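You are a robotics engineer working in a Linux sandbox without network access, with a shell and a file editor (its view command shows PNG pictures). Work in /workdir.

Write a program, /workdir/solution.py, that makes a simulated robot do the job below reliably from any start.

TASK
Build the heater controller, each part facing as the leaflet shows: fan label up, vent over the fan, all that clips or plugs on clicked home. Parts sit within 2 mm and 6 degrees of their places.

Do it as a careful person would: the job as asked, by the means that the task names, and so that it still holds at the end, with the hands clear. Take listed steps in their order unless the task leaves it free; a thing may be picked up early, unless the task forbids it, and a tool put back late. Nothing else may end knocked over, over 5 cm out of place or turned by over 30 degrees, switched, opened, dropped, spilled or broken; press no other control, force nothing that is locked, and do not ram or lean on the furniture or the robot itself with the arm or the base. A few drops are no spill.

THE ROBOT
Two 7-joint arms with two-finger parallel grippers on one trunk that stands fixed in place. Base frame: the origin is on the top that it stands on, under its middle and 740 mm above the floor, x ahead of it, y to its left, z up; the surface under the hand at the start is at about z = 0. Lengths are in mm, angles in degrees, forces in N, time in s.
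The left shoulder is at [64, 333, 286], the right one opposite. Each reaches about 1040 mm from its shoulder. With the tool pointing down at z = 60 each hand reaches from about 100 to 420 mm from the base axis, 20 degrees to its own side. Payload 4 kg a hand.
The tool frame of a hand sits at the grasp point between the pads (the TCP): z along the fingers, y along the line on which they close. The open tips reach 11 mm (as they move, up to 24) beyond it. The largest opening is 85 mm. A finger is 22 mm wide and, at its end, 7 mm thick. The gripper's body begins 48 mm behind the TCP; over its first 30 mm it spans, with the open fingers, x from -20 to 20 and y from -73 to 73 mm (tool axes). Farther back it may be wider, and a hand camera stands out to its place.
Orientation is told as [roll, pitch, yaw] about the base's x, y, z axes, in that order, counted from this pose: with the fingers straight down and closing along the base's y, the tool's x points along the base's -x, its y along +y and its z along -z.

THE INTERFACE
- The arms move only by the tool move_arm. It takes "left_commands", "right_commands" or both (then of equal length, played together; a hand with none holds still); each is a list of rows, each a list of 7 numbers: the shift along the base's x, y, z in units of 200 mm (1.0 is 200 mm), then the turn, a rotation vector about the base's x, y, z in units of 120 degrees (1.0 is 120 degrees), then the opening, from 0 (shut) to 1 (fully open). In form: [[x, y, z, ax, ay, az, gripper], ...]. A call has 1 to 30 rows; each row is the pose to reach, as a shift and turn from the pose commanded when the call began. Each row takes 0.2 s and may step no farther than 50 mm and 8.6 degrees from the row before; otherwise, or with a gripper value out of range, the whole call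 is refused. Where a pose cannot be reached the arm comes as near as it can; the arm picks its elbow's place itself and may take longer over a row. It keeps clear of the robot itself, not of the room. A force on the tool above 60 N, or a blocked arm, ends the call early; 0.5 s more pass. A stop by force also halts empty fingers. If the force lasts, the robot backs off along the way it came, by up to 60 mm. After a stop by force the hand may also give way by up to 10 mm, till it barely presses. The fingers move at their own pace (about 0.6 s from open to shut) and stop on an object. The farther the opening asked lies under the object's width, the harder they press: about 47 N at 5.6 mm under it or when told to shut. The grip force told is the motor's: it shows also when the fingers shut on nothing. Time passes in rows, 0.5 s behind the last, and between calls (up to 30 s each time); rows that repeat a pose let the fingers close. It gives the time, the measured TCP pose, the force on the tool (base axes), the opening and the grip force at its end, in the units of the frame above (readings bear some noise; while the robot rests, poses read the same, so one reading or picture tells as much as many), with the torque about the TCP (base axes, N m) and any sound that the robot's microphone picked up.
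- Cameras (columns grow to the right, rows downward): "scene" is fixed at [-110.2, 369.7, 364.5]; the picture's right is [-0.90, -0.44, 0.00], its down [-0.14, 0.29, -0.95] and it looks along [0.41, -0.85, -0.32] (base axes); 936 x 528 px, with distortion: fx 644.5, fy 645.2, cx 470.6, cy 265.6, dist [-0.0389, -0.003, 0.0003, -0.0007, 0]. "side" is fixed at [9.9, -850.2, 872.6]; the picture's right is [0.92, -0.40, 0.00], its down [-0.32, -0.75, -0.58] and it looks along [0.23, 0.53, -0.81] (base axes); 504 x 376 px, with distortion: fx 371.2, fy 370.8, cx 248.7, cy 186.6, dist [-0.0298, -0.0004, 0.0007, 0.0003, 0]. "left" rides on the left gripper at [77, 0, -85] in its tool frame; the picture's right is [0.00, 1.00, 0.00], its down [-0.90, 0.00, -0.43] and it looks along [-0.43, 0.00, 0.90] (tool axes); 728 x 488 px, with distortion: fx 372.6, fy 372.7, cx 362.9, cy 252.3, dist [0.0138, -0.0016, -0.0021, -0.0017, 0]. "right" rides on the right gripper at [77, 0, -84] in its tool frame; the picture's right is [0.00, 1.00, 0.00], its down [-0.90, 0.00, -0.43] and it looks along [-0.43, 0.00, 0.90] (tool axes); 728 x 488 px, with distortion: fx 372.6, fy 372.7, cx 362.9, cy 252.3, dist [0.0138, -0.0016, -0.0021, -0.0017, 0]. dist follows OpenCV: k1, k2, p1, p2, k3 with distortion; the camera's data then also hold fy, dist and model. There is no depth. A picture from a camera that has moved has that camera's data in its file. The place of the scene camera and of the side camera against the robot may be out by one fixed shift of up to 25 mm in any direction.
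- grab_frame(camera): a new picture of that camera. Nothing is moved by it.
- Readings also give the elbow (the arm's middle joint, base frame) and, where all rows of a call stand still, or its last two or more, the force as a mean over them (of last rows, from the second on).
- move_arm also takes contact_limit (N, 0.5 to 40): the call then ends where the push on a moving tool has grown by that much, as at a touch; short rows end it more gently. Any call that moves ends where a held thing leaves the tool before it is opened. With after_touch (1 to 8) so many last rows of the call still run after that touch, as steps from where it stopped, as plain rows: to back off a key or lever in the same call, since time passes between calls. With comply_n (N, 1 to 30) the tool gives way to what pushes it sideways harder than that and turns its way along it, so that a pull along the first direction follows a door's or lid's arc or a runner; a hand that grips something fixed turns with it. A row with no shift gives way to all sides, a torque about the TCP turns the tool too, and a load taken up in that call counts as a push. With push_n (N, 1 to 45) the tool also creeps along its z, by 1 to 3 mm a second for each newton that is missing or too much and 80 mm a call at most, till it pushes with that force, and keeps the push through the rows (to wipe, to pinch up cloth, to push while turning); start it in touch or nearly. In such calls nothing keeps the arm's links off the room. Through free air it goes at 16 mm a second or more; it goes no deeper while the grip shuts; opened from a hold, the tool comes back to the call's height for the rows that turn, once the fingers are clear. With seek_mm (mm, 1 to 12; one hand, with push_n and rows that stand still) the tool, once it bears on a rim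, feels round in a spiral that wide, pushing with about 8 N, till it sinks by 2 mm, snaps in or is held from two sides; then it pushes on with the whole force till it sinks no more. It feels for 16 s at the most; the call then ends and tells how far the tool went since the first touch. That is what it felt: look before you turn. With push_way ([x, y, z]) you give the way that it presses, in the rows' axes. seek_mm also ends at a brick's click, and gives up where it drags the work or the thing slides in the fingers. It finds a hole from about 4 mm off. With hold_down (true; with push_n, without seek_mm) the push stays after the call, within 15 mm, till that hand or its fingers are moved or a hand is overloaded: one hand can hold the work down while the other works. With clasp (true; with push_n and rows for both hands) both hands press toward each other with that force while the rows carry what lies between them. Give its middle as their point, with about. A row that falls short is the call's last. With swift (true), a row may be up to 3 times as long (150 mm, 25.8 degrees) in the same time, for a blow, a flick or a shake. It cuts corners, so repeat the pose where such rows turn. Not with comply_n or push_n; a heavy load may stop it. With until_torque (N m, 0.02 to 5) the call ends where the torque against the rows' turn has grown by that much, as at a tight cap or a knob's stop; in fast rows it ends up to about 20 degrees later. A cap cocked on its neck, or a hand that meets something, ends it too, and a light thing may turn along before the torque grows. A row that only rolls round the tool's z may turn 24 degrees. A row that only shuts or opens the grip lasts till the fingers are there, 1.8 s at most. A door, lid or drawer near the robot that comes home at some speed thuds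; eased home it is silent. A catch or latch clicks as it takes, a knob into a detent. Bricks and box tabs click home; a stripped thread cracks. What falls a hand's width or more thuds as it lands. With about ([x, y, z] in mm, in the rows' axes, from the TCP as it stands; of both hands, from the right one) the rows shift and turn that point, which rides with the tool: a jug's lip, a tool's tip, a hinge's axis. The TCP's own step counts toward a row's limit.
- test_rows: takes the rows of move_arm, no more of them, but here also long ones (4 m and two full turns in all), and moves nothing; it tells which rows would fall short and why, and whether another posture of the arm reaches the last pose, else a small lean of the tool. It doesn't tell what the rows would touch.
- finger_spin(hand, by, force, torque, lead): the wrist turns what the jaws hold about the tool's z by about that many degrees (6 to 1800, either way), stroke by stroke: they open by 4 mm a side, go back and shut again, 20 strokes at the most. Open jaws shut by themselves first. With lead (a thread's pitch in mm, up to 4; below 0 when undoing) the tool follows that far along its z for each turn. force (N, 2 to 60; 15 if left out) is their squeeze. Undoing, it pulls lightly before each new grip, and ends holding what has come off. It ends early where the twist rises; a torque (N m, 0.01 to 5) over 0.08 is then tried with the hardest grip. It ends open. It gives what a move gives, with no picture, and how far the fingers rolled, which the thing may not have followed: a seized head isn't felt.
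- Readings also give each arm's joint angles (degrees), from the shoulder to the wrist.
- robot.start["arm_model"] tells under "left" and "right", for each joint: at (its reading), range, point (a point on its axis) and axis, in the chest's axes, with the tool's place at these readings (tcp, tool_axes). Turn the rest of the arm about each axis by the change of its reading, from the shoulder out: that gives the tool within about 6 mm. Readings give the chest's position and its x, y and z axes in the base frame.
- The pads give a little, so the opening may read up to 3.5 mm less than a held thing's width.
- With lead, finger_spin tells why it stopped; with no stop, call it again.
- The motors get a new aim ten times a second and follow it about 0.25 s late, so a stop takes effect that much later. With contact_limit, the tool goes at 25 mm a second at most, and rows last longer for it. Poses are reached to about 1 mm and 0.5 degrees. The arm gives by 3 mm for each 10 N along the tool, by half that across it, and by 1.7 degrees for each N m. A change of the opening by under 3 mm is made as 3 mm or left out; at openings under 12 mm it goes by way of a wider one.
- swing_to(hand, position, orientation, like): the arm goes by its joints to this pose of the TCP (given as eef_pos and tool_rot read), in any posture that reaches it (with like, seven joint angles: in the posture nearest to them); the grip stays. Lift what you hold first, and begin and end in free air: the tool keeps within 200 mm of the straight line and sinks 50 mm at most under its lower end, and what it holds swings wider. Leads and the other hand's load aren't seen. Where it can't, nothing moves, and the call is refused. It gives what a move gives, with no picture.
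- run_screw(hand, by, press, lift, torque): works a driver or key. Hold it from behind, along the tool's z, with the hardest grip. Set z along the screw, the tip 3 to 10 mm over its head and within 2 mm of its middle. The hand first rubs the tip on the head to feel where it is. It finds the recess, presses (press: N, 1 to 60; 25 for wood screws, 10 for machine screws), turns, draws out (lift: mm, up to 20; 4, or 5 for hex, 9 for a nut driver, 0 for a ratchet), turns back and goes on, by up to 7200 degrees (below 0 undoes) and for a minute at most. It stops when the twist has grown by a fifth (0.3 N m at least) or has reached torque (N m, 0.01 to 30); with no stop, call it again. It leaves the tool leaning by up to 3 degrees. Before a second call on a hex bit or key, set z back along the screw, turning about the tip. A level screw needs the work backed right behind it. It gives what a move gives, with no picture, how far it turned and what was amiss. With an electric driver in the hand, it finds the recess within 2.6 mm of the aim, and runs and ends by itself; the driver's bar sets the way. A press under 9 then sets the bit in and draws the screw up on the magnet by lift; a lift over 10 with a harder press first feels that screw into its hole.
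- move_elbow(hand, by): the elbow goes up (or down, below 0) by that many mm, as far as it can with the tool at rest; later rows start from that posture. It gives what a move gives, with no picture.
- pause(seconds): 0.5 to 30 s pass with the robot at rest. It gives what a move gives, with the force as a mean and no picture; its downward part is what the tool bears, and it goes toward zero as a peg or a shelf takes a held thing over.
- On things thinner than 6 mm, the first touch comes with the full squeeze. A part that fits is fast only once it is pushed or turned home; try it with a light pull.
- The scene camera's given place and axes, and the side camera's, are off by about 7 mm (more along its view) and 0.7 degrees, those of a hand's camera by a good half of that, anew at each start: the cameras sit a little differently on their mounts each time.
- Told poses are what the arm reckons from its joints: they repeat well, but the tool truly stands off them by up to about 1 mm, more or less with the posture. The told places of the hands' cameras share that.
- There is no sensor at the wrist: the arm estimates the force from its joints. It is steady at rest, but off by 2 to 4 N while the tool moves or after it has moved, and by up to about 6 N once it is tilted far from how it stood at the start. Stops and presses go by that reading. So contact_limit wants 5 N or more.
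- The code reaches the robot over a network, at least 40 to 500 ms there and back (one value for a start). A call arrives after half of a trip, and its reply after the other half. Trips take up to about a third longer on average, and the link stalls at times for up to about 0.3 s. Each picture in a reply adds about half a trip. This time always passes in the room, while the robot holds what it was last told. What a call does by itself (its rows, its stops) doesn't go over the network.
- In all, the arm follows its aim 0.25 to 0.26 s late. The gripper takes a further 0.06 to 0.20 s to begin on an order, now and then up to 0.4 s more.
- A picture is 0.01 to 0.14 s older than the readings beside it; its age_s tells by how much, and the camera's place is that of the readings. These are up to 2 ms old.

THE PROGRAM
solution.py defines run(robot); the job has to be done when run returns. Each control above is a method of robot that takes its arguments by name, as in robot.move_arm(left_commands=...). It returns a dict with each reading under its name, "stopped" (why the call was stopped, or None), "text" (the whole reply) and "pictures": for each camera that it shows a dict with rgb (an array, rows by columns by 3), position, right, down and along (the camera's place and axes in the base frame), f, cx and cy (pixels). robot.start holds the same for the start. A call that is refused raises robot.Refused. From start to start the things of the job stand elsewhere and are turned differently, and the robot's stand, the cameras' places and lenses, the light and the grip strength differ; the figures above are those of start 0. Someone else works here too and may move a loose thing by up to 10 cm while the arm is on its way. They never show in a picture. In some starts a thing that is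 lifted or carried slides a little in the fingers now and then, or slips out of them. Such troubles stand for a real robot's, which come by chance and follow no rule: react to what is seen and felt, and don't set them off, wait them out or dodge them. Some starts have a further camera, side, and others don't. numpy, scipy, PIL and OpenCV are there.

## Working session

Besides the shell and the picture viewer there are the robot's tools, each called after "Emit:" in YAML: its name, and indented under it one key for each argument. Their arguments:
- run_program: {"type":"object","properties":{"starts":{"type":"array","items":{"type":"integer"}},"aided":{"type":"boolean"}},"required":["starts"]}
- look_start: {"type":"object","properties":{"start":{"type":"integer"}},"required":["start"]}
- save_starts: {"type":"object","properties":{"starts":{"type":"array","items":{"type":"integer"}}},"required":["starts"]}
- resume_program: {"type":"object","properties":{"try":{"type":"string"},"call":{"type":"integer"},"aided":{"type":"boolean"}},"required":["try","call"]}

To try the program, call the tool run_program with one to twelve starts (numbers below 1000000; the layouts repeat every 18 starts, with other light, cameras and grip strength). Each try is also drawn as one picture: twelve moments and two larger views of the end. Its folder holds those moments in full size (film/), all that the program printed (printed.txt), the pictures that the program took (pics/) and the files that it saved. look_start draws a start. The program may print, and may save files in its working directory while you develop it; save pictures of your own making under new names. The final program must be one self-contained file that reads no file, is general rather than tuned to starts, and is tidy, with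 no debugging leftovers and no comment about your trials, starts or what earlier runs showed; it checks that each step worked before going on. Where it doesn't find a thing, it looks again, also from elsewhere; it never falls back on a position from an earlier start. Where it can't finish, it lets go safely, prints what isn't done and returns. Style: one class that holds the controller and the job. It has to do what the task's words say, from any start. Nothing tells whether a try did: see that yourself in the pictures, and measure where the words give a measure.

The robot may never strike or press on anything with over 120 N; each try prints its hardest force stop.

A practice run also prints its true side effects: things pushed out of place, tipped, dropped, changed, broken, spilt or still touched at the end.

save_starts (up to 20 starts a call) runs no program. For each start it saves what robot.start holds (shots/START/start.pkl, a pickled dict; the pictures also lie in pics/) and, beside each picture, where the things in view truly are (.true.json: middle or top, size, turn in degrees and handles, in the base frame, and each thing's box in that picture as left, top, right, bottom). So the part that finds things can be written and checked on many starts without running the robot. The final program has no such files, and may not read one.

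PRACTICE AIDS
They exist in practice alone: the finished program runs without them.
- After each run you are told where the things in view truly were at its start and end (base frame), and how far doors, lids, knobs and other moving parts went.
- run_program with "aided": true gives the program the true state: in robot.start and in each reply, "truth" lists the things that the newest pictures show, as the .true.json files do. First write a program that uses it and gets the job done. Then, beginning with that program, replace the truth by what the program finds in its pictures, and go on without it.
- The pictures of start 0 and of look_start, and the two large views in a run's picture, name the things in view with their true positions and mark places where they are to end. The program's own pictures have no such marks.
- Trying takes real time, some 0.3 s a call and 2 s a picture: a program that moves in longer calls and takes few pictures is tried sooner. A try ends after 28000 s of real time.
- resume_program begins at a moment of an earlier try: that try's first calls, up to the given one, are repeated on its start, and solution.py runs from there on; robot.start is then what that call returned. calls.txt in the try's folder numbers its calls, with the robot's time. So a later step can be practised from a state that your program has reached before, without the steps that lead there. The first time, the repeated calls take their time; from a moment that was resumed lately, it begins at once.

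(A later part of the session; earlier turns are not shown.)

```bash
cd /workdir; python3 -c "
from PIL import Image
for c in ['scene','side','left','right']:
  ims=[Image.open(f'shots/{i}/pics/000_{c}.png') for i in range(18)]
  print(c,[i.size for i in ims])
for k in range(3):
  W=Image.new('RGB',(1872,1584))
  for j in range(6):
    W.paste(Image.open(f'shots/{k*6+j}/pics/000_scene.png'),((j%2)*936,(j//2)*528))
  W.save(f'/tmp/sc{k}.png')
"
python3 - <<E
import json
for i in range(18):
    t=json.load(open(f'/workdir/shots/{i}/pics/000_scene.true.json'))['things']
    print(i)
    for x in t: print('   ',x['name'],x['centre'],x['size'],x['yaw'],x['tilt'],x['foot_top_z'],{k:v for k,v in x.items() if k not in ('name','centre','size','yaw','tilt','foot_top_z','box')})
E
```

```text
scene [(936, 528), (936, 528), (936, 528), (936, 528), (936, 528), (936, 528), (936, 528), (936, 528), (936, 528), (936, 528), (936, 528), (936, 528), (936, 528), (936, 528), (936, 528), (936, 528), (936, 528), (936, 528)]
side [(504, 376), (504, 376), (504, 376), (504, 376), (504, 376), (504, 376), (504, 376), (504, 376), (504, 376), (504, 376), (504, 376), (504, 376), (504, 376), (504, 376), (504, 376), (504, 376), (504, 376), (504, 376)]
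left [(728, 488), (728, 488), (728, 488), (728, 488), (728, 488), (728, 488), (728, 488), (728, 488), (728, 488), (728, 488), (728, 488), (728, 488), (728, 488), (728, 488), (728, 488), (728, 488), (728, 488), (728, 488)]
right [(728, 488), (728, 488), (728, 488), (728, 488), (728, 488), (728, 488), (728, 488), (728, 488), (728, 488), (728, 488), (728, 488), (728, 488), (728, 488), (728, 488), (728, 488), (728, 488), (728, 488), (728, 488)]
0
    controller base [325.0, -390.0, 13.0] [187.0, 119.0, 25.0] -90.0 0 [0.0, 25.0] {}
    controller board [357.0, -176.0, 17.0] [104.0, 56.0, 9.0] -94.0 0 [13.0, 22.0] {}
    cooling fan [287.0, -604.0, 10.0] [40.0, 40.0, 20.0] 165.0 0 [0.0, 20.0] {}
    power module [398.0, -587.0, 11.0] [20.0, 34.0, 21.0] 98.0 0 [0.0, 21.0] {}
    humidity sensor [200.0, -419.0, 12.0] [13.0, 24.0, 24.0] 145.0 0 [0.0, 24.0] {}
    board spacer [180.0, -357.0, 5.0] [12.0, 12.0, 10.0] -125.0 0 [0.0, 10.0] {}
    board spacer [241.0, -295.0, 5.0] [12.0, 12.0, 10.0] 35.0 0 [0.0, 10.0] {}
    board spacer [442.0, -153.0, 5.0] [12.0, 12.0, 10.0] 76.0 0 [0.0, 10.0] {}
    board spacer [237.0, -369.0, 5.0] [12.0, 12.0, 10.0] -38.0 0 [0.0, 10.0] {}
    board clip [105.0, -433.0, 6.0] [13.0, 13.0, 12.0] 68.0 0 [0.0, 12.0] {}
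    board clip [174.0, -30.0, 6.0] [13.0, 13.0, 12.0] 100.0 0 [0.0, 12.0] {}
    board clip [231.0, -215.0, 6.0] [13.0, 13.0, 12.0] -161.0 0 [0.0, 12.0] {}
    board clip [448.0, -340.0, 6.0] [13.0, 13.0, 12.0] -82.0 0 [0.0, 12.0] {}
    relay [190.0, -317.0, 8.0] [16.0, 19.0, 22.0] 30.0 90 [0.0, 16.0] {}
    relay [410.0, -396.0, 8.0] [16.0, 19.0, 22.0] -135.0 90 [0.0, 16.0] {}
    radio module [425.0, -93.0, 9.0] [18.0, 34.0, 17.0] 17.0 0 [0.0, 17.0] {}
1
    controller base [268.0, -426.0, 13.0] [187.0, 119.0, 25.0] -148.0 0 [0.0, 25.0] {}
    controller board [353.0, -237.0, 17.0] [104.0, 56.0, 9.0] -88.0 0 [13.0, 22.0] {}
    cooling fan [132.0, -600.0, 10.0] [40.0, 40.0, 20.0] 119.0 0 [0.0, 20.0] {}
    power module [119.0, -703.0, 11.0] [20.0, 34.0, 21.0] 101.0 0 [0.0, 21.0] {}
    humidity sensor [149.0, -789.0, 12.0] [13.0, 24.0, 24.0] -120.0 0 [0.0, 24.0] {}
    board spacer [378.0, -116.0, 5.0] [12.0, 12.0, 10.0] 52.0 0 [0.0, 10.0] {}
    board spacer [167.0, -96.0, 5.0] [12.0, 12.0, 10.0] -11.0 0 [0.0, 10.0] {}
    board spacer [409.0, -72.0, 5.0] [12.0, 12.0, 10.0] 123.0 0 [0.0, 10.0] {}
    board spacer [259.0, -170.0, 5.0] [12.0, 12.0, 10.0] 92.0 0 [0.0, 10.0] {}
    board clip [242.0, -220.0, 6.0] [13.0, 13.0, 12.0] -142.0 0 [0.0, 12.0] {}
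    board clip [422.0, -145.0, 6.0] [13.0, 13.0, 12.0] -74.0 0 [0.0, 12.0] {}
    board clip [347.0, -68.0, 6.0] [13.0, 13.0, 12.0] -115.0 0 [0.0, 12.0] {}
    board clip [479.0, -123.0, 6.0] [13.0, 13.0, 12.0] -149.0 0 [0.0, 12.0] {}
    relay [192.0, -244.0, 8.0] [16.0, 19.0, 22.0] 119.0 90 [0.0, 16.0] {}
    relay [617.0, -139.0, 8.0] [16.0, 19.0, 22.0] 83.0 90 [0.0, 16.0] {}
    radio module [246.0, -262.0, 9.0] [18.0, 34.0, 17.0] -99.0 0 [0.0, 17.0] {}
2
    controller base [207.0, 114.0, 13.0] [187.0, 119.0, 25.0] -139.0 0 [0.0, 25.0] {}
    controller board [400.0, 256.0, 17.0] [104.0, 56.0, 9.0] -145.0 0 [13.0, 22.0] {}
    cooling fan [152.0, 352.0, 10.0] [40.0, 40.0, 20.0] -52.0 0 [0.0, 20.0] {}
    power module [-8.0, -88.0, 11.0] [20.0, 34.0, 21.0] 170.0 0 [0.0, 21.0] {}
    humidity sensor [33.0, 109.0, 12.0] [13.0, 24.0, 24.0] 141.0 0 [0.0, 24.0] {}
    board spacer [235.0, 329.0, 5.0] [12.0, 12.0, 10.0] -17.0 0 [0.0, 10.0] {}
    board spacer [99.0, 273.0, 5.0] [12.0, 12.0, 10.0] 47.0 0 [0.0, 10.0] {}
    board spacer [610.0, 258.0, 5.0] [12.0, 12.0, 10.0] -169.0 0 [0.0, 10.0] {}
    board spacer [540.0, 165.0, 5.0] [12.0, 12.0, 10.0] 115.0 0 [0.0, 10.0] {}
    board clip [351.0, 321.0, 6.0] [13.0, 13.0, 12.0] -56.0 0 [0.0, 12.0] {}
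    board clip [95.0, 47.0, 6.0] [13.0, 13.0, 12.0] 17.0 0 [0.0, 12.0] {}
    board clip [461.0, 215.0, 6.0] [13.0, 13.0, 12.0] 69.0 0 [0.0, 12.0] {}
    board clip [255.0, 248.0, 6.0] [13.0, 13.0, 12.0] -138.0 0 [0.0, 12.0] {}
    relay [456.0, 447.0, 8.0] [16.0, 19.0, 22.0] 141.0 90 [0.0, 16.0] {}
    relay [296.0, 416.0, 8.0] [16.0, 19.0, 22.0] 70.0 90 [0.0, 16.0] {}
    radio module [619.0, 130.0, 9.0] [18.0, 34.0, 17.0] 64.0 0 [0.0, 17.0] {}
3
    controller base [179.0, 121.0, 13.0] [187.0, 119.0, 25.0] 61.0 0 [0.0, 25.0] {}
    controller board [433.0, 204.0, 17.0] [104.0, 56.0, 9.0] -94.0 0 [13.0, 22.0] {}
    cooling fan [357.0, 65.0, 10.0] [40.0, 40.0, 20.0] -6.0 0 [0.0, 20.0] {}
    power module [116.0, -32.0, 11.0] [20.0, 34.0, 21.0] 95.0 0 [0.0, 21.0] {}
    humidity sensor [175.0, -85.0, 12.0] [13.0, 24.0, 24.0] 167.0 0 [0.0, 24.0] {}
    board spacer [248.0, 258.0, 5.0] [12.0, 12.0, 10.0] 135.0 0 [0.0, 10.0] {}
    board spacer [213.0, 482.0, 5.0] [12.0, 12.0, 10.0] 81.0 0 [0.0, 10.0] {}
    board spacer [469.0, 344.0, 5.0] [12.0, 12.0, 10.0] -28.0 0 [0.0, 10.0] {}
    board spacer [313.0, 200.0, 5.0] [12.0, 12.0, 10.0] -43.0 0 [0.0, 10.0] {}
    board clip [461.0, 400.0, 6.0] [13.0, 13.0, 12.0] -39.0 0 [0.0, 12.0] {}
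    board clip [218.0, -22.0, 6.0] [13.0, 13.0, 12.0] -73.0 0 [0.0, 12.0] {}
    board clip [493.0, 89.0, 6.0] [13.0, 13.0, 12.0] 113.0 0 [0.0, 12.0] {}
    board clip [404.0, 372.0, 6.0] [13.0, 13.0, 12.0] -87.0 0 [0.0, 12.0] {}
    relay [218.0, 360.0, 8.0] [16.0, 19.0, 22.0] -115.0 90 [0.0, 16.0] {}
    relay [440.0, -42.0, 8.0] [16.0, 19.0, 22.0] 70.0 90 [0.0, 16.0] {}
    radio module [280.0, 305.0, 9.0] [18.0, 34.0, 17.0] -164.0 0 [0.0, 17.0] {}
4
    controller base [325.0, -290.0, 13.0] [187.0, 119.0, 25.0] -90.0 0 [0.0, 25.0] {}
    controller board [409.0, -102.0, 17.0] [104.0, 56.0, 9.0] -96.0 0 [13.0, 22.0] {}
    cooling fan [102.0, -437.0, 10.0] [40.0, 40.0, 20.0] -139.0 0 [0.0, 20.0] {}
    power module [205.0, -382.0, 11.0] [20.0, 34.0, 21.0] -151.0 0 [0.0, 21.0] {}
    humidity sensor [158.0, -604.0, 12.0] [13.0, 24.0, 24.0] 48.0 0 [0.0, 24.0] {}
    board spacer [272.0, -148.0, 5.0] [12.0, 12.0, 10.0] -145.0 0 [0.0, 10.0] {}
    board spacer [392.0, -10.0, 5.0] [12.0, 12.0, 10.0] 122.0 0 [0.0, 10.0] {}
    board spacer [10.0, -82.0, 5.0] [12.0, 12.0, 10.0] 51.0 0 [0.0, 10.0] {}
    board spacer [429.0, -19.0, 5.0] [12.0, 12.0, 10.0] 151.0 0 [0.0, 10.0] {}
    board clip [353.0, 13.0, 6.0] [13.0, 13.0, 12.0] -111.0 0 [0.0, 12.0] {}
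    board clip [126.0, -218.0, 6.0] [13.0, 13.0, 12.0] 142.0 0 [0.0, 12.0] {}
    board clip [514.0, -4.0, 6.0] [13.0, 13.0, 12.0] -70.0 0 [0.0, 12.0] {}
    board clip [550.0, 21.0, 6.0] [13.0, 13.0, 12.0] -87.0 0 [0.0, 12.0] {}
    relay [216.0, -93.0, 8.0] [16.0, 19.0, 22.0] -134.0 90 [0.0, 16.0] {}
    relay [180.0, -297.0, 8.0] [16.0, 19.0, 22.0] 100.0 90 [0.0, 16.0] {}
    radio module [473.0, -107.0, 9.0] [18.0, 34.0, 17.0] 8.0 0 [0.0, 17.0] {}
5
    controller base [353.0, -479.0, 13.0] [187.0, 119.0, 25.0] -85.0 0 [0.0, 25.0] {}
    controller board [279.0, -267.0, 17.0] [104.0, 56.0, 9.0] -92.0 0 [13.0, 22.0] {}
    cooling fan [136.0, -440.0, 10.0] [40.0, 40.0, 20.0] 76.0 0 [0.0, 20.0] {}
    power module [204.0, -483.0, 11.0] [20.0, 34.0, 21.0] 112.0 0 [0.0, 21.0] {}
    humidity sensor [120.0, -712.0, 12.0] [13.0, 24.0, 24.0] 67.0 0 [0.0, 24.0] {}
    board spacer [341.0, -76.0, 5.0] [12.0, 12.0, 10.0] 69.0 0 [0.0, 10.0] {}
    board spacer [336.0, -159.0, 5.0] [12.0, 12.0, 10.0] -44.0 0 [0.0, 10.0] {}
    board spacer [448.0, -227.0, 5.0] [12.0, 12.0, 10.0] 107.0 0 [0.0, 10.0] {}
    board spacer [484.0, -483.0, 5.0] [12.0, 12.0, 10.0] 92.0 0 [0.0, 10.0] {}
    board clip [228.0, -536.0, 6.0] [13.0, 13.0, 12.0] 13.0 0 [0.0, 12.0] {}
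    board clip [170.0, -186.0, 6.0] [13.0, 13.0, 12.0] -87.0 0 [0.0, 12.0] {}
    board clip [377.0, -276.0, 6.0] [13.0, 13.0, 12.0] -74.0 0 [0.0, 12.0] {}
    board clip [171.0, -294.0, 6.0] [13.0, 13.0, 12.0] 174.0 0 [0.0, 12.0] {}
    relay [188.0, -544.0, 8.0] [16.0, 19.0, 22.0] 25.0 90 [0.0, 16.0] {}
    relay [409.0, -606.0, 8.0] [16.0, 19.0, 22.0] -159.0 90 [0.0, 16.0] {}
    radio module [386.0, -329.0, 9.0] [18.0, 34.0, 17.0] 176.0 0 [0.0, 17.0] {}
6
    controller base [324.0, -412.0, 13.0] [187.0, 119.0, 25.0] -90.0 0 [0.0, 25.0] {}
    controller board [372.0, -245.0, 17.0] [104.0, 56.0, 9.0] -90.0 0 [13.0, 22.0] {}
    cooling fan [62.0, -675.0, 10.0] [40.0, 40.0, 20.0] 83.0 0 [0.0, 20.0] {}
    power module [326.0, -580.0, 11.0] [20.0, 34.0, 21.0] -113.0 0 [0.0, 21.0] {}
    humidity sensor [244.0, -541.0, 12.0] [13.0, 24.0, 24.0] 68.0 0 [0.0, 24.0] {}
    board spacer [195.0, -452.0, 5.0] [12.0, 12.0, 10.0] 63.0 0 [0.0, 10.0] {}
    board spacer [51.0, -428.0, 5.0] [12.0, 12.0, 10.0] 8.0 0 [0.0, 10.0] {}
    board spacer [196.0, -276.0, 5.0] [12.0, 12.0, 10.0] 131.0 0 [0.0, 10.0] {}
    board spacer [438.0, -144.0, 5.0] [12.0, 12.0, 10.0] 31.0 0 [0.0, 10.0] {}
    board clip [228.0, -105.0, 6.0] [13.0, 13.0, 12.0] -70.0 0 [0.0, 12.0] {}
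    board clip [236.0, -497.0, 6.0] [13.0, 13.0, 12.0] -157.0 0 [0.0, 12.0] {}
    board clip [282.0, -230.0, 6.0] [13.0, 13.0, 12.0] -156.0 0 [0.0, 12.0] {}
    board clip [462.0, -338.0, 6.0] [13.0, 13.0, 12.0] -22.0 0 [0.0, 12.0] {}
    relay [412.0, -519.0, 8.0] [16.0, 19.0, 22.0] -38.0 90 [0.0, 16.0] {}
    relay [114.0, -403.0, 8.0] [16.0, 19.0, 22.0] 45.0 90 [0.0, 16.0] {}
    radio module [237.0, -161.0, 9.0] [18.0, 34.0, 17.0] 108.0 0 [0.0, 17.0] {}
7
    controller base [275.0, 60.0, 13.0] [187.0, 119.0, 25.0] -90.0 0 [0.0, 25.0] {}
    controller board [351.0, 276.0, 17.0] [104.0, 56.0, 9.0] -77.0 0 [13.0, 22.0] {}
    cooling fan [151.0, 77.0, 10.0] [40.0, 40.0, 20.0] -92.0 0 [0.0, 20.0] {}
    power module [110.0, -48.0, 11.0] [20.0, 34.0, 21.0] -167.0 0 [0.0, 21.0] {}
    humidity sensor [110.0, -266.0, 12.0] [13.0, 24.0, 24.0] 12.0 0 [0.0, 24.0] {}
    board spacer [456.0, 368.0, 5.0] [12.0, 12.0, 10.0] 57.0 0 [0.0, 10.0] {}
    board spacer [276.0, 420.0, 5.0] [12.0, 12.0, 10.0] 112.0 0 [0.0, 10.0] {}
    board spacer [203.0, 314.0, 5.0] [12.0, 12.0, 10.0] 77.0 0 [0.0, 10.0] {}
    board spacer [307.0, 193.0, 5.0] [12.0, 12.0, 10.0] 11.0 0 [0.0, 10.0] {}
    board clip [426.0, 137.0, 6.0] [13.0, 13.0, 12.0] -143.0 0 [0.0, 12.0] {}
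    board clip [297.0, -104.0, 6.0] [13.0, 13.0, 12.0] 180.0 0 [0.0, 12.0] {}
    board clip [162.0, 137.0, 6.0] [13.0, 13.0, 12.0] -139.0 0 [0.0, 12.0] {}
    board clip [379.0, 69.0, 6.0] [13.0, 13.0, 12.0] -53.0 0 [0.0, 12.0] {}
    relay [199.0, 263.0, 8.0] [16.0, 19.0, 22.0] 128.0 90 [0.0, 16.0] {}
    relay [204.0, 202.0, 8.0] [16.0, 19.0, 22.0] -59.0 90 [0.0, 16.0] {}
    radio module [144.0, 260.0, 9.0] [18.0, 34.0, 17.0] -139.0 0 [0.0, 17.0] {}
8
    controller base [328.0, 135.0, 13.0] [187.0, 119.0, 25.0] -134.0 0 [0.0, 25.0] {}
    controller board [477.0, 230.0, 17.0] [104.0, 56.0, 9.0] -135.0 0 [13.0, 22.0] {}
    cooling fan [107.0, 86.0, 10.0] [40.0, 40.0, 20.0] 98.0 0 [0.0, 20.0] {}
    power module [167.0, 142.0, 11.0] [20.0, 34.0, 21.0] -151.0 0 [0.0, 21.0] {}
    humidity sensor [154.0, 208.0, 12.0] [13.0, 24.0, 24.0] 147.0 0 [0.0, 24.0] {}
    board spacer [562.0, 334.0, 5.0] [12.0, 12.0, 10.0] 11.0 0 [0.0, 10.0] {}
    board spacer [561.0, 404.0, 5.0] [12.0, 12.0, 10.0] 75.0 0 [0.0, 10.0] {}
    board spacer [365.0, 390.0, 5.0] [12.0, 12.0, 10.0] 68.0 0 [0.0, 10.0] {}
    board spacer [193.0, 301.0, 5.0] [12.0, 12.0, 10.0] 88.0 0 [0.0, 10.0] {}
    board clip [499.0, 394.0, 6.0] [13.0, 13.0, 12.0] 53.0 0 [0.0, 12.0] {}
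    board clip [375.0, 355.0, 6.0] [13.0, 13.0, 12.0] -146.0 0 [0.0, 12.0] {}
    board clip [492.0, 517.0, 6.0] [13.0, 13.0, 12.0] 158.0 0 [0.0, 12.0] {}
    board clip [445.0, 342.0, 6.0] [13.0, 13.0, 12.0] 158.0 0 [0.0, 12.0] {}
    relay [223.0, 392.0, 8.0] [16.0, 19.0, 22.0] -132.0 90 [0.0, 16.0] {}
    relay [430.0, 276.0, 8.0] [16.0, 19.0, 22.0] 143.0 90 [0.0, 16.0] {}
    radio module [197.0, 240.0, 9.0] [18.0, 34.0, 17.0] -84.0 0 [0.0, 17.0] {}
9
    controller base [285.0, -441.0, 13.0] [187.0, 119.0, 25.0] -84.0 0 [0.0, 25.0] {}
    controller board [373.0, -189.0, 17.0] [104.0, 56.0, 9.0] -98.0 0 [13.0, 22.0] {}
    cooling fan [94.0, -495.0, 10.0] [40.0, 40.0, 20.0] 57.0 0 [0.0, 20.0] {}
    power module [126.0, -619.0, 11.0] [20.0, 34.0, 21.0] -73.0 0 [0.0, 21.0] {}
    humidity sensor [422.0, -615.0, 12.0] [13.0, 24.0, 24.0] -96.0 0 [0.0, 24.0] {}
    board spacer [447.0, -211.0, 5.0] [12.0, 12.0, 10.0] 140.0 0 [0.0, 10.0] {}
    board spacer [172.0, -220.0, 5.0] [12.0, 12.0, 10.0] -162.0 0 [0.0, 10.0] {}
    board spacer [167.0, -441.0, 5.0] [12.0, 12.0, 10.0] -95.0 0 [0.0, 10.0] {}
    board spacer [282.0, -251.0, 5.0] [12.0, 12.0, 10.0] -77.0 0 [0.0, 10.0] {}
    board clip [174.0, -514.0, 6.0] [13.0, 13.0, 12.0] 130.0 0 [0.0, 12.0] {}
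    board clip [253.0, 8.0, 6.0] [13.0, 13.0, 12.0] -128.0 0 [0.0, 12.0] {}
    board clip [185.0, -402.0, 6.0] [13.0, 13.0, 12.0] 145.0 0 [0.0, 12.0] {}
    board clip [448.0, -141.0, 6.0] [13.0, 13.0, 12.0] 125.0 0 [0.0, 12.0] {}
    relay [399.0, -326.0, 8.0] [16.0, 19.0, 22.0] 4.0 90 [0.0, 16.0] {}
    relay [106.0, -141.0, 8.0] [16.0, 19.0, 22.0] 67.0 90 [0.0, 16.0] {}
    radio module [182.0, -176.0, 9.0] [18.0, 34.0, 17.0] 74.0 0 [0.0, 17.0] {}
10
    controller base [323.0, -330.0, 13.0] [187.0, 119.0, 25.0] 88.0 0 [0.0, 25.0] {}
    controller board [407.0, -134.0, 17.0] [104.0, 56.0, 9.0] -106.0 0 [13.0, 22.0] {}
    cooling fan [107.0, -431.0, 10.0] [40.0, 40.0, 20.0] -67.0 0 [0.0, 20.0] {}
    power module [173.0, -578.0, 11.0] [20.0, 34.0, 21.0] -162.0 0 [0.0, 21.0] {}
    humidity sensor [381.0, -519.0, 12.0] [13.0, 24.0, 24.0] -174.0 0 [0.0, 24.0] {}
    board spacer [228.0, -470.0, 5.0] [12.0, 12.0, 10.0] -51.0 0 [0.0, 10.0] {}
    board spacer [181.0, -258.0, 5.0] [12.0, 12.0, 10.0] -52.0 0 [0.0, 10.0] {}
    board spacer [109.0, -115.0, 5.0] [12.0, 12.0, 10.0] -141.0 0 [0.0, 10.0] {}
    board spacer [142.0, -103.0, 5.0] [12.0, 12.0, 10.0] -82.0 0 [0.0, 10.0] {}
    board clip [287.0, -73.0, 6.0] [13.0, 13.0, 12.0] 173.0 0 [0.0, 12.0] {}
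    board clip [167.0, -423.0, 6.0] [13.0, 13.0, 12.0] -96.0 0 [0.0, 12.0] {}
    board clip [159.0, -214.0, 6.0] [13.0, 13.0, 12.0] 14.0 0 [0.0, 12.0] {}
    board clip [395.0, 10.0, 6.0] [13.0, 13.0, 12.0] 178.0 0 [0.0, 12.0] {}
    relay [218.0, -324.0, 8.0] [16.0, 19.0, 22.0] 95.0 90 [0.0, 16.0] {}
    relay [490.0, -35.0, 8.0] [16.0, 19.0, 22.0] -70.0 90 [0.0, 16.0] {}
    radio module [44.0, -76.0, 9.0] [18.0, 34.0, 17.0] 163.0 0 [0.0, 17.0] {}
11
    controller base [325.0, -390.0, 13.0] [187.0, 119.0, 25.0] -90.0 0 [0.0, 25.0] {}
    controller board [364.0, -178.0, 17.0] [104.0, 56.0, 9.0] -67.0 0 [13.0, 22.0] {}
    cooling fan [72.0, -507.0, 10.0] [40.0, 40.0, 20.0] -75.0 0 [0.0, 20.0] {}
    power module [227.0, -556.0, 11.0] [20.0, 34.0, 21.0] -113.0 0 [0.0, 21.0] {}
    humidity sensor [305.0, -585.0, 12.0] [13.0, 24.0, 24.0] -64.0 0 [0.0, 24.0] {}
    board spacer [458.0, -472.0, 5.0] [12.0, 12.0, 10.0] -78.0 0 [0.0, 10.0] {}
    board spacer [349.0, -543.0, 5.0] [12.0, 12.0, 10.0] 59.0 0 [0.0, 10.0] {}
    board spacer [213.0, -282.0, 5.0] [12.0, 12.0, 10.0] 77.0 0 [0.0, 10.0] {}
    board spacer [484.0, -245.0, 5.0] [12.0, 12.0, 10.0] -110.0 0 [0.0, 10.0] {}
    board clip [213.0, -112.0, 6.0] [13.0, 13.0, 12.0] 122.0 0 [0.0, 12.0] {}
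    board clip [204.0, -397.0, 6.0] [13.0, 13.0, 12.0] 98.0 0 [0.0, 12.0] {}
    board clip [160.0, -418.0, 6.0] [13.0, 13.0, 12.0] -94.0 0 [0.0, 12.0] {}
    board clip [521.0, -109.0, 6.0] [13.0, 13.0, 12.0] 5.0 0 [0.0, 12.0] {}
    relay [256.0, -87.0, 8.0] [16.0, 19.0, 22.0] 137.0 90 [0.0, 16.0] {}
    relay [242.0, -168.0, 8.0] [16.0, 19.0, 22.0] -134.0 90 [0.0, 16.0] {}
    radio module [481.0, -410.0, 9.0] [18.0, 34.0, 17.0] 120.0 0 [0.0, 17.0] {}
12
    controller base [205.0, 6.0, 13.0] [187.0, 119.0, 25.0] -86.0 0 [0.0, 25.0] {}
    controller board [248.0, 180.0, 17.0] [104.0, 56.0, 9.0] -75.0 0 [13.0, 22.0] {}
    cooling fan [257.0, -382.0, 10.0] [40.0, 40.0, 20.0] -139.0 0 [0.0, 20.0] {}
    power module [26.0, -231.0, 11.0] [20.0, 34.0, 21.0] -100.0 0 [0.0, 21.0] {}
    humidity sensor [91.0, -70.0, 12.0] [13.0, 24.0, 24.0] -133.0 0 [0.0, 24.0] {}
    board spacer [112.0, 207.0, 5.0] [12.0, 12.0, 10.0] -91.0 0 [0.0, 10.0] {}
    board spacer [147.0, -135.0, 5.0] [12.0, 12.0, 10.0] 63.0 0 [0.0, 10.0] {}
    board spacer [352.0, 222.0, 5.0] [12.0, 12.0, 10.0] -51.0 0 [0.0, 10.0] {}
    board spacer [167.0, 163.0, 5.0] [12.0, 12.0, 10.0] 35.0 0 [0.0, 10.0] {}
    board clip [326.0, -172.0, 6.0] [13.0, 13.0, 12.0] -74.0 0 [0.0, 12.0] {}
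    board clip [281.0, 298.0, 6.0] [13.0, 13.0, 12.0] -73.0 0 [0.0, 12.0] {}
    board clip [43.0, 189.0, 6.0] [13.0, 13.0, 12.0] -109.0 0 [0.0, 12.0] {}
    board clip [173.0, 282.0, 6.0] [13.0, 13.0, 12.0] -128.0 0 [0.0, 12.0] {}
    relay [374.0, -29.0, 8.0] [16.0, 19.0, 22.0] -144.0 90 [0.0, 16.0] {}
    relay [344.0, -93.0, 8.0] [16.0, 19.0, 22.0] -125.0 90 [0.0, 16.0] {}
    radio module [335.0, 89.0, 9.0] [18.0, 34.0, 17.0] -20.0 0 [0.0, 17.0] {}
13
    controller base [235.0, -423.0, 13.0] [187.0, 119.0, 25.0] -93.0 0 [0.0, 25.0] {}
    controller board [340.0, -231.0, 17.0] [104.0, 56.0, 9.0] -90.0 0 [13.0, 22.0] {}
    cooling fan [6.0, -551.0, 10.0] [40.0, 40.0, 20.0] -135.0 0 [0.0, 20.0] {}
    power module [180.0, -635.0, 11.0] [20.0, 34.0, 21.0] 40.0 0 [0.0, 21.0] {}
    humidity sensor [301.0, -548.0, 12.0] [13.0, 24.0, 24.0] -24.0 0 [0.0, 24.0] {}
    board spacer [61.0, -570.0, 5.0] [12.0, 12.0, 10.0] -94.0 0 [0.0, 10.0] {}
    board spacer [316.0, -100.0, 5.0] [12.0, 12.0, 10.0] -112.0 0 [0.0, 10.0] {}
    board spacer [276.0, -98.0, 5.0] [12.0, 12.0, 10.0] 166.0 0 [0.0, 10.0] {}
    board spacer [377.0, -407.0, 5.0] [12.0, 12.0, 10.0] -171.0 0 [0.0, 10.0] {}
    board clip [418.0, -380.0, 6.0] [13.0, 13.0, 12.0] 155.0 0 [0.0, 12.0] {}
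    board clip [97.0, 21.0, 6.0] [13.0, 13.0, 12.0] -89.0 0 [0.0, 12.0] {}
    board clip [272.0, -298.0, 6.0] [13.0, 13.0, 12.0] -10.0 0 [0.0, 12.0] {}
    board clip [377.0, -78.0, 6.0] [13.0, 13.0, 12.0] -89.0 0 [0.0, 12.0] {}
    relay [195.0, -248.0, 8.0] [16.0, 19.0, 22.0] 26.0 90 [0.0, 16.0] {}
    relay [402.0, -170.0, 8.0] [16.0, 19.0, 22.0] -78.0 90 [0.0, 16.0] {}
    radio module [265.0, -229.0, 9.0] [18.0, 34.0, 17.0] 68.0 0 [0.0, 17.0] {}
14
    controller base [333.0, -422.0, 13.0] [187.0, 119.0, 25.0] -85.0 0 [0.0, 25.0] {}
    controller board [434.0, -245.0, 17.0] [104.0, 56.0, 9.0] -102.0 0 [13.0, 22.0] {}
    cooling fan [72.0, -651.0, 10.0] [40.0, 40.0, 20.0] -45.0 0 [0.0, 20.0] {}
    power module [52.0, -569.0, 11.0] [20.0, 34.0, 21.0] -170.0 0 [0.0, 21.0] {}
    humidity sensor [235.0, -832.0, 12.0] [13.0, 24.0, 24.0] 49.0 0 [0.0, 24.0] {}
    board spacer [175.0, -405.0, 5.0] [12.0, 12.0, 10.0] -104.0 0 [0.0, 10.0] {}
    board spacer [152.0, -176.0, 5.0] [12.0, 12.0, 10.0] -179.0 0 [0.0, 10.0] {}
    board spacer [460.0, -158.0, 5.0] [12.0, 12.0, 10.0] -49.0 0 [0.0, 10.0] {}
    board clip [233.0, -258.0, 6.0] [13.0, 13.0, 12.0] 86.0 0 [0.0, 12.0] {}
    board clip [127.0, -568.0, 6.0] [13.0, 13.0, 12.0] 104.0 0 [0.0, 12.0] {}
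    board clip [456.0, -340.0, 6.0] [13.0, 13.0, 12.0] -157.0 0 [0.0, 12.0] {}
    board clip [265.0, -78.0, 6.0] [13.0, 13.0, 12.0] 86.0 0 [0.0, 12.0] {}
    relay [295.0, -241.0, 8.0] [16.0, 19.0, 22.0] -35.0 90 [0.0, 16.0] {}
    relay [359.0, -49.0, 8.0] [16.0, 19.0, 22.0] -62.0 90 [0.0, 16.0] {}
    radio module [61.0, -224.0, 9.0] [18.0, 34.0, 17.0] 53.0 0 [0.0, 17.0] {}
    terminal plug [249.0, -166.0, 6.0] [12.0, 22.0, 20.0] -95.0 90 [0.0, 12.0] {}
15
    controller base [299.0, -466.0, 13.0] [187.0, 119.0, 25.0] -89.0 0 [0.0, 25.0] {}
    controller board [387.0, -207.0, 17.0] [104.0, 56.0, 9.0] -87.0 0 [13.0, 22.0] {}
    cooling fan [137.0, -488.0, 10.0] [40.0, 40.0, 20.0] 1.0 0 [0.0, 20.0] {}
    power module [54.0, -548.0, 11.0] [20.0, 34.0, 21.0] -34.0 0 [0.0, 21.0] {}
    humidity sensor [279.0, -828.0, 12.0] [13.0, 24.0, 24.0] 7.0 0 [0.0, 24.0] {}
    board spacer [309.0, -38.0, 5.0] [12.0, 12.0, 10.0] 99.0 0 [0.0, 10.0] {}
    board spacer [456.0, -241.0, 5.0] [12.0, 12.0, 10.0] 92.0 0 [0.0, 10.0] {}
    board spacer [312.0, -196.0, 5.0] [12.0, 12.0, 10.0] -115.0 0 [0.0, 10.0] {}
    board spacer [154.0, -265.0, 5.0] [12.0, 12.0, 10.0] 77.0 0 [0.0, 10.0] {}
    board clip [496.0, -216.0, 6.0] [13.0, 13.0, 12.0] 111.0 0 [0.0, 12.0] {}
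    board clip [281.0, -256.0, 6.0] [13.0, 13.0, 12.0] 137.0 0 [0.0, 12.0] {}
    board clip [252.0, -301.0, 6.0] [13.0, 13.0, 12.0] 14.0 0 [0.0, 12.0] {}
    board clip [237.0, -348.0, 6.0] [13.0, 13.0, 12.0] 7.0 0 [0.0, 12.0] {}
    relay [463.0, -393.0, 8.0] [16.0, 19.0, 22.0] -85.0 90 [0.0, 16.0] {}
    relay [531.0, -173.0, 8.0] [16.0, 19.0, 22.0] 11.0 90 [0.0, 16.0] {}
    radio module [229.0, -102.0, 9.0] [18.0, 34.0, 17.0] 111.0 0 [0.0, 17.0] {}
16
    controller base [330.0, 38.0, 13.0] [187.0, 119.0, 25.0] -90.0 0 [0.0, 25.0] {}
    controller board [375.0, 200.0, 17.0] [104.0, 56.0, 9.0] -90.0 0 [13.0, 22.0] {}
    cooling fan [262.0, -133.0, 10.0] [40.0, 40.0, 20.0] -157.0 0 [0.0, 20.0] {}
    power module [83.0, 78.0, 11.0] [20.0, 34.0, 21.0] 78.0 0 [0.0, 21.0] {}
    humidity sensor [269.0, -276.0, 12.0] [13.0, 24.0, 24.0] -119.0 0 [0.0, 24.0] {}
    board spacer [207.0, -19.0, 5.0] [12.0, 12.0, 10.0] 43.0 0 [0.0, 10.0] {}
    board spacer [515.0, 375.0, 5.0] [12.0, 12.0, 10.0] -142.0 0 [0.0, 10.0] {}
    board spacer [219.0, 127.0, 5.0] [12.0, 12.0, 10.0] 57.0 0 [0.0, 10.0] {}
    board spacer [343.0, 386.0, 5.0] [12.0, 12.0, 10.0] 35.0 0 [0.0, 10.0] {}
    board clip [322.0, 217.0, 6.0] [13.0, 13.0, 12.0] -142.0 0 [0.0, 12.0] {}
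    board clip [435.0, -8.0, 6.0] [13.0, 13.0, 12.0] 172.0 0 [0.0, 12.0] {}
    board clip [154.0, 69.0, 6.0] [13.0, 13.0, 12.0] 11.0 0 [0.0, 12.0] {}
    board clip [236.0, 204.0, 6.0] [13.0, 13.0, 12.0] 20.0 0 [0.0, 12.0] {}
    relay [436.0, 109.0, 8.0] [16.0, 19.0, 22.0] -150.0 90 [0.0, 16.0] {}
    relay [271.0, 329.0, 8.0] [16.0, 19.0, 22.0] 168.0 90 [0.0, 16.0] {}
    radio module [269.0, 267.0, 9.0] [18.0, 34.0, 17.0] -57.0 0 [0.0, 17.0] {}
17
    controller base [308.0, 131.0, 13.0] [187.0, 119.0, 25.0] -135.0 0 [0.0, 25.0] {}
    controller board [461.0, 224.0, 17.0] [104.0, 56.0, 9.0] -142.0 0 [13.0, 22.0] {}
    cooling fan [97.0, 90.0, 10.0] [40.0, 40.0, 20.0] -70.0 0 [0.0, 20.0] {}
    power module [106.0, -7.0, 11.0] [20.0, 34.0, 21.0] 49.0 0 [0.0, 21.0] {}
    humidity sensor [142.0, 271.0, 12.0] [13.0, 24.0, 24.0] 37.0 0 [0.0, 24.0] {}
    board spacer [596.0, 391.0, 5.0] [12.0, 12.0, 10.0] -14.0 0 [0.0, 10.0] {}
    board spacer [440.0, 300.0, 5.0] [12.0, 12.0, 10.0] -83.0 0 [0.0, 10.0] {}
    board spacer [385.0, 322.0, 5.0] [12.0, 12.0, 10.0] -141.0 0 [0.0, 10.0] {}
    board spacer [486.0, 474.0, 5.0] [12.0, 12.0, 10.0] -21.0 0 [0.0, 10.0] {}
    board clip [417.0, 357.0, 6.0] [13.0, 13.0, 12.0] -97.0 0 [0.0, 12.0] {}
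    board clip [345.0, 7.0, 6.0] [13.0, 13.0, 12.0] 67.0 0 [0.0, 12.0] {}
    board clip [175.0, 129.0, 6.0] [13.0, 13.0, 12.0] 17.0 0 [0.0, 12.0] {}
    board clip [631.0, 162.0, 6.0] [13.0, 13.0, 12.0] 114.0 0 [0.0, 12.0] {}
    relay [633.0, 241.0, 8.0] [16.0, 19.0, 22.0] 26.0 90 [0.0, 16.0] {}
    relay [454.0, 79.0, 8.0] [16.0, 19.0, 22.0] -55.0 90 [0.0, 16.0] {}
    radio module [310.0, 335.0, 9.0] [18.0, 34.0, 17.0] 80.0 0 [0.0, 17.0] {}
```

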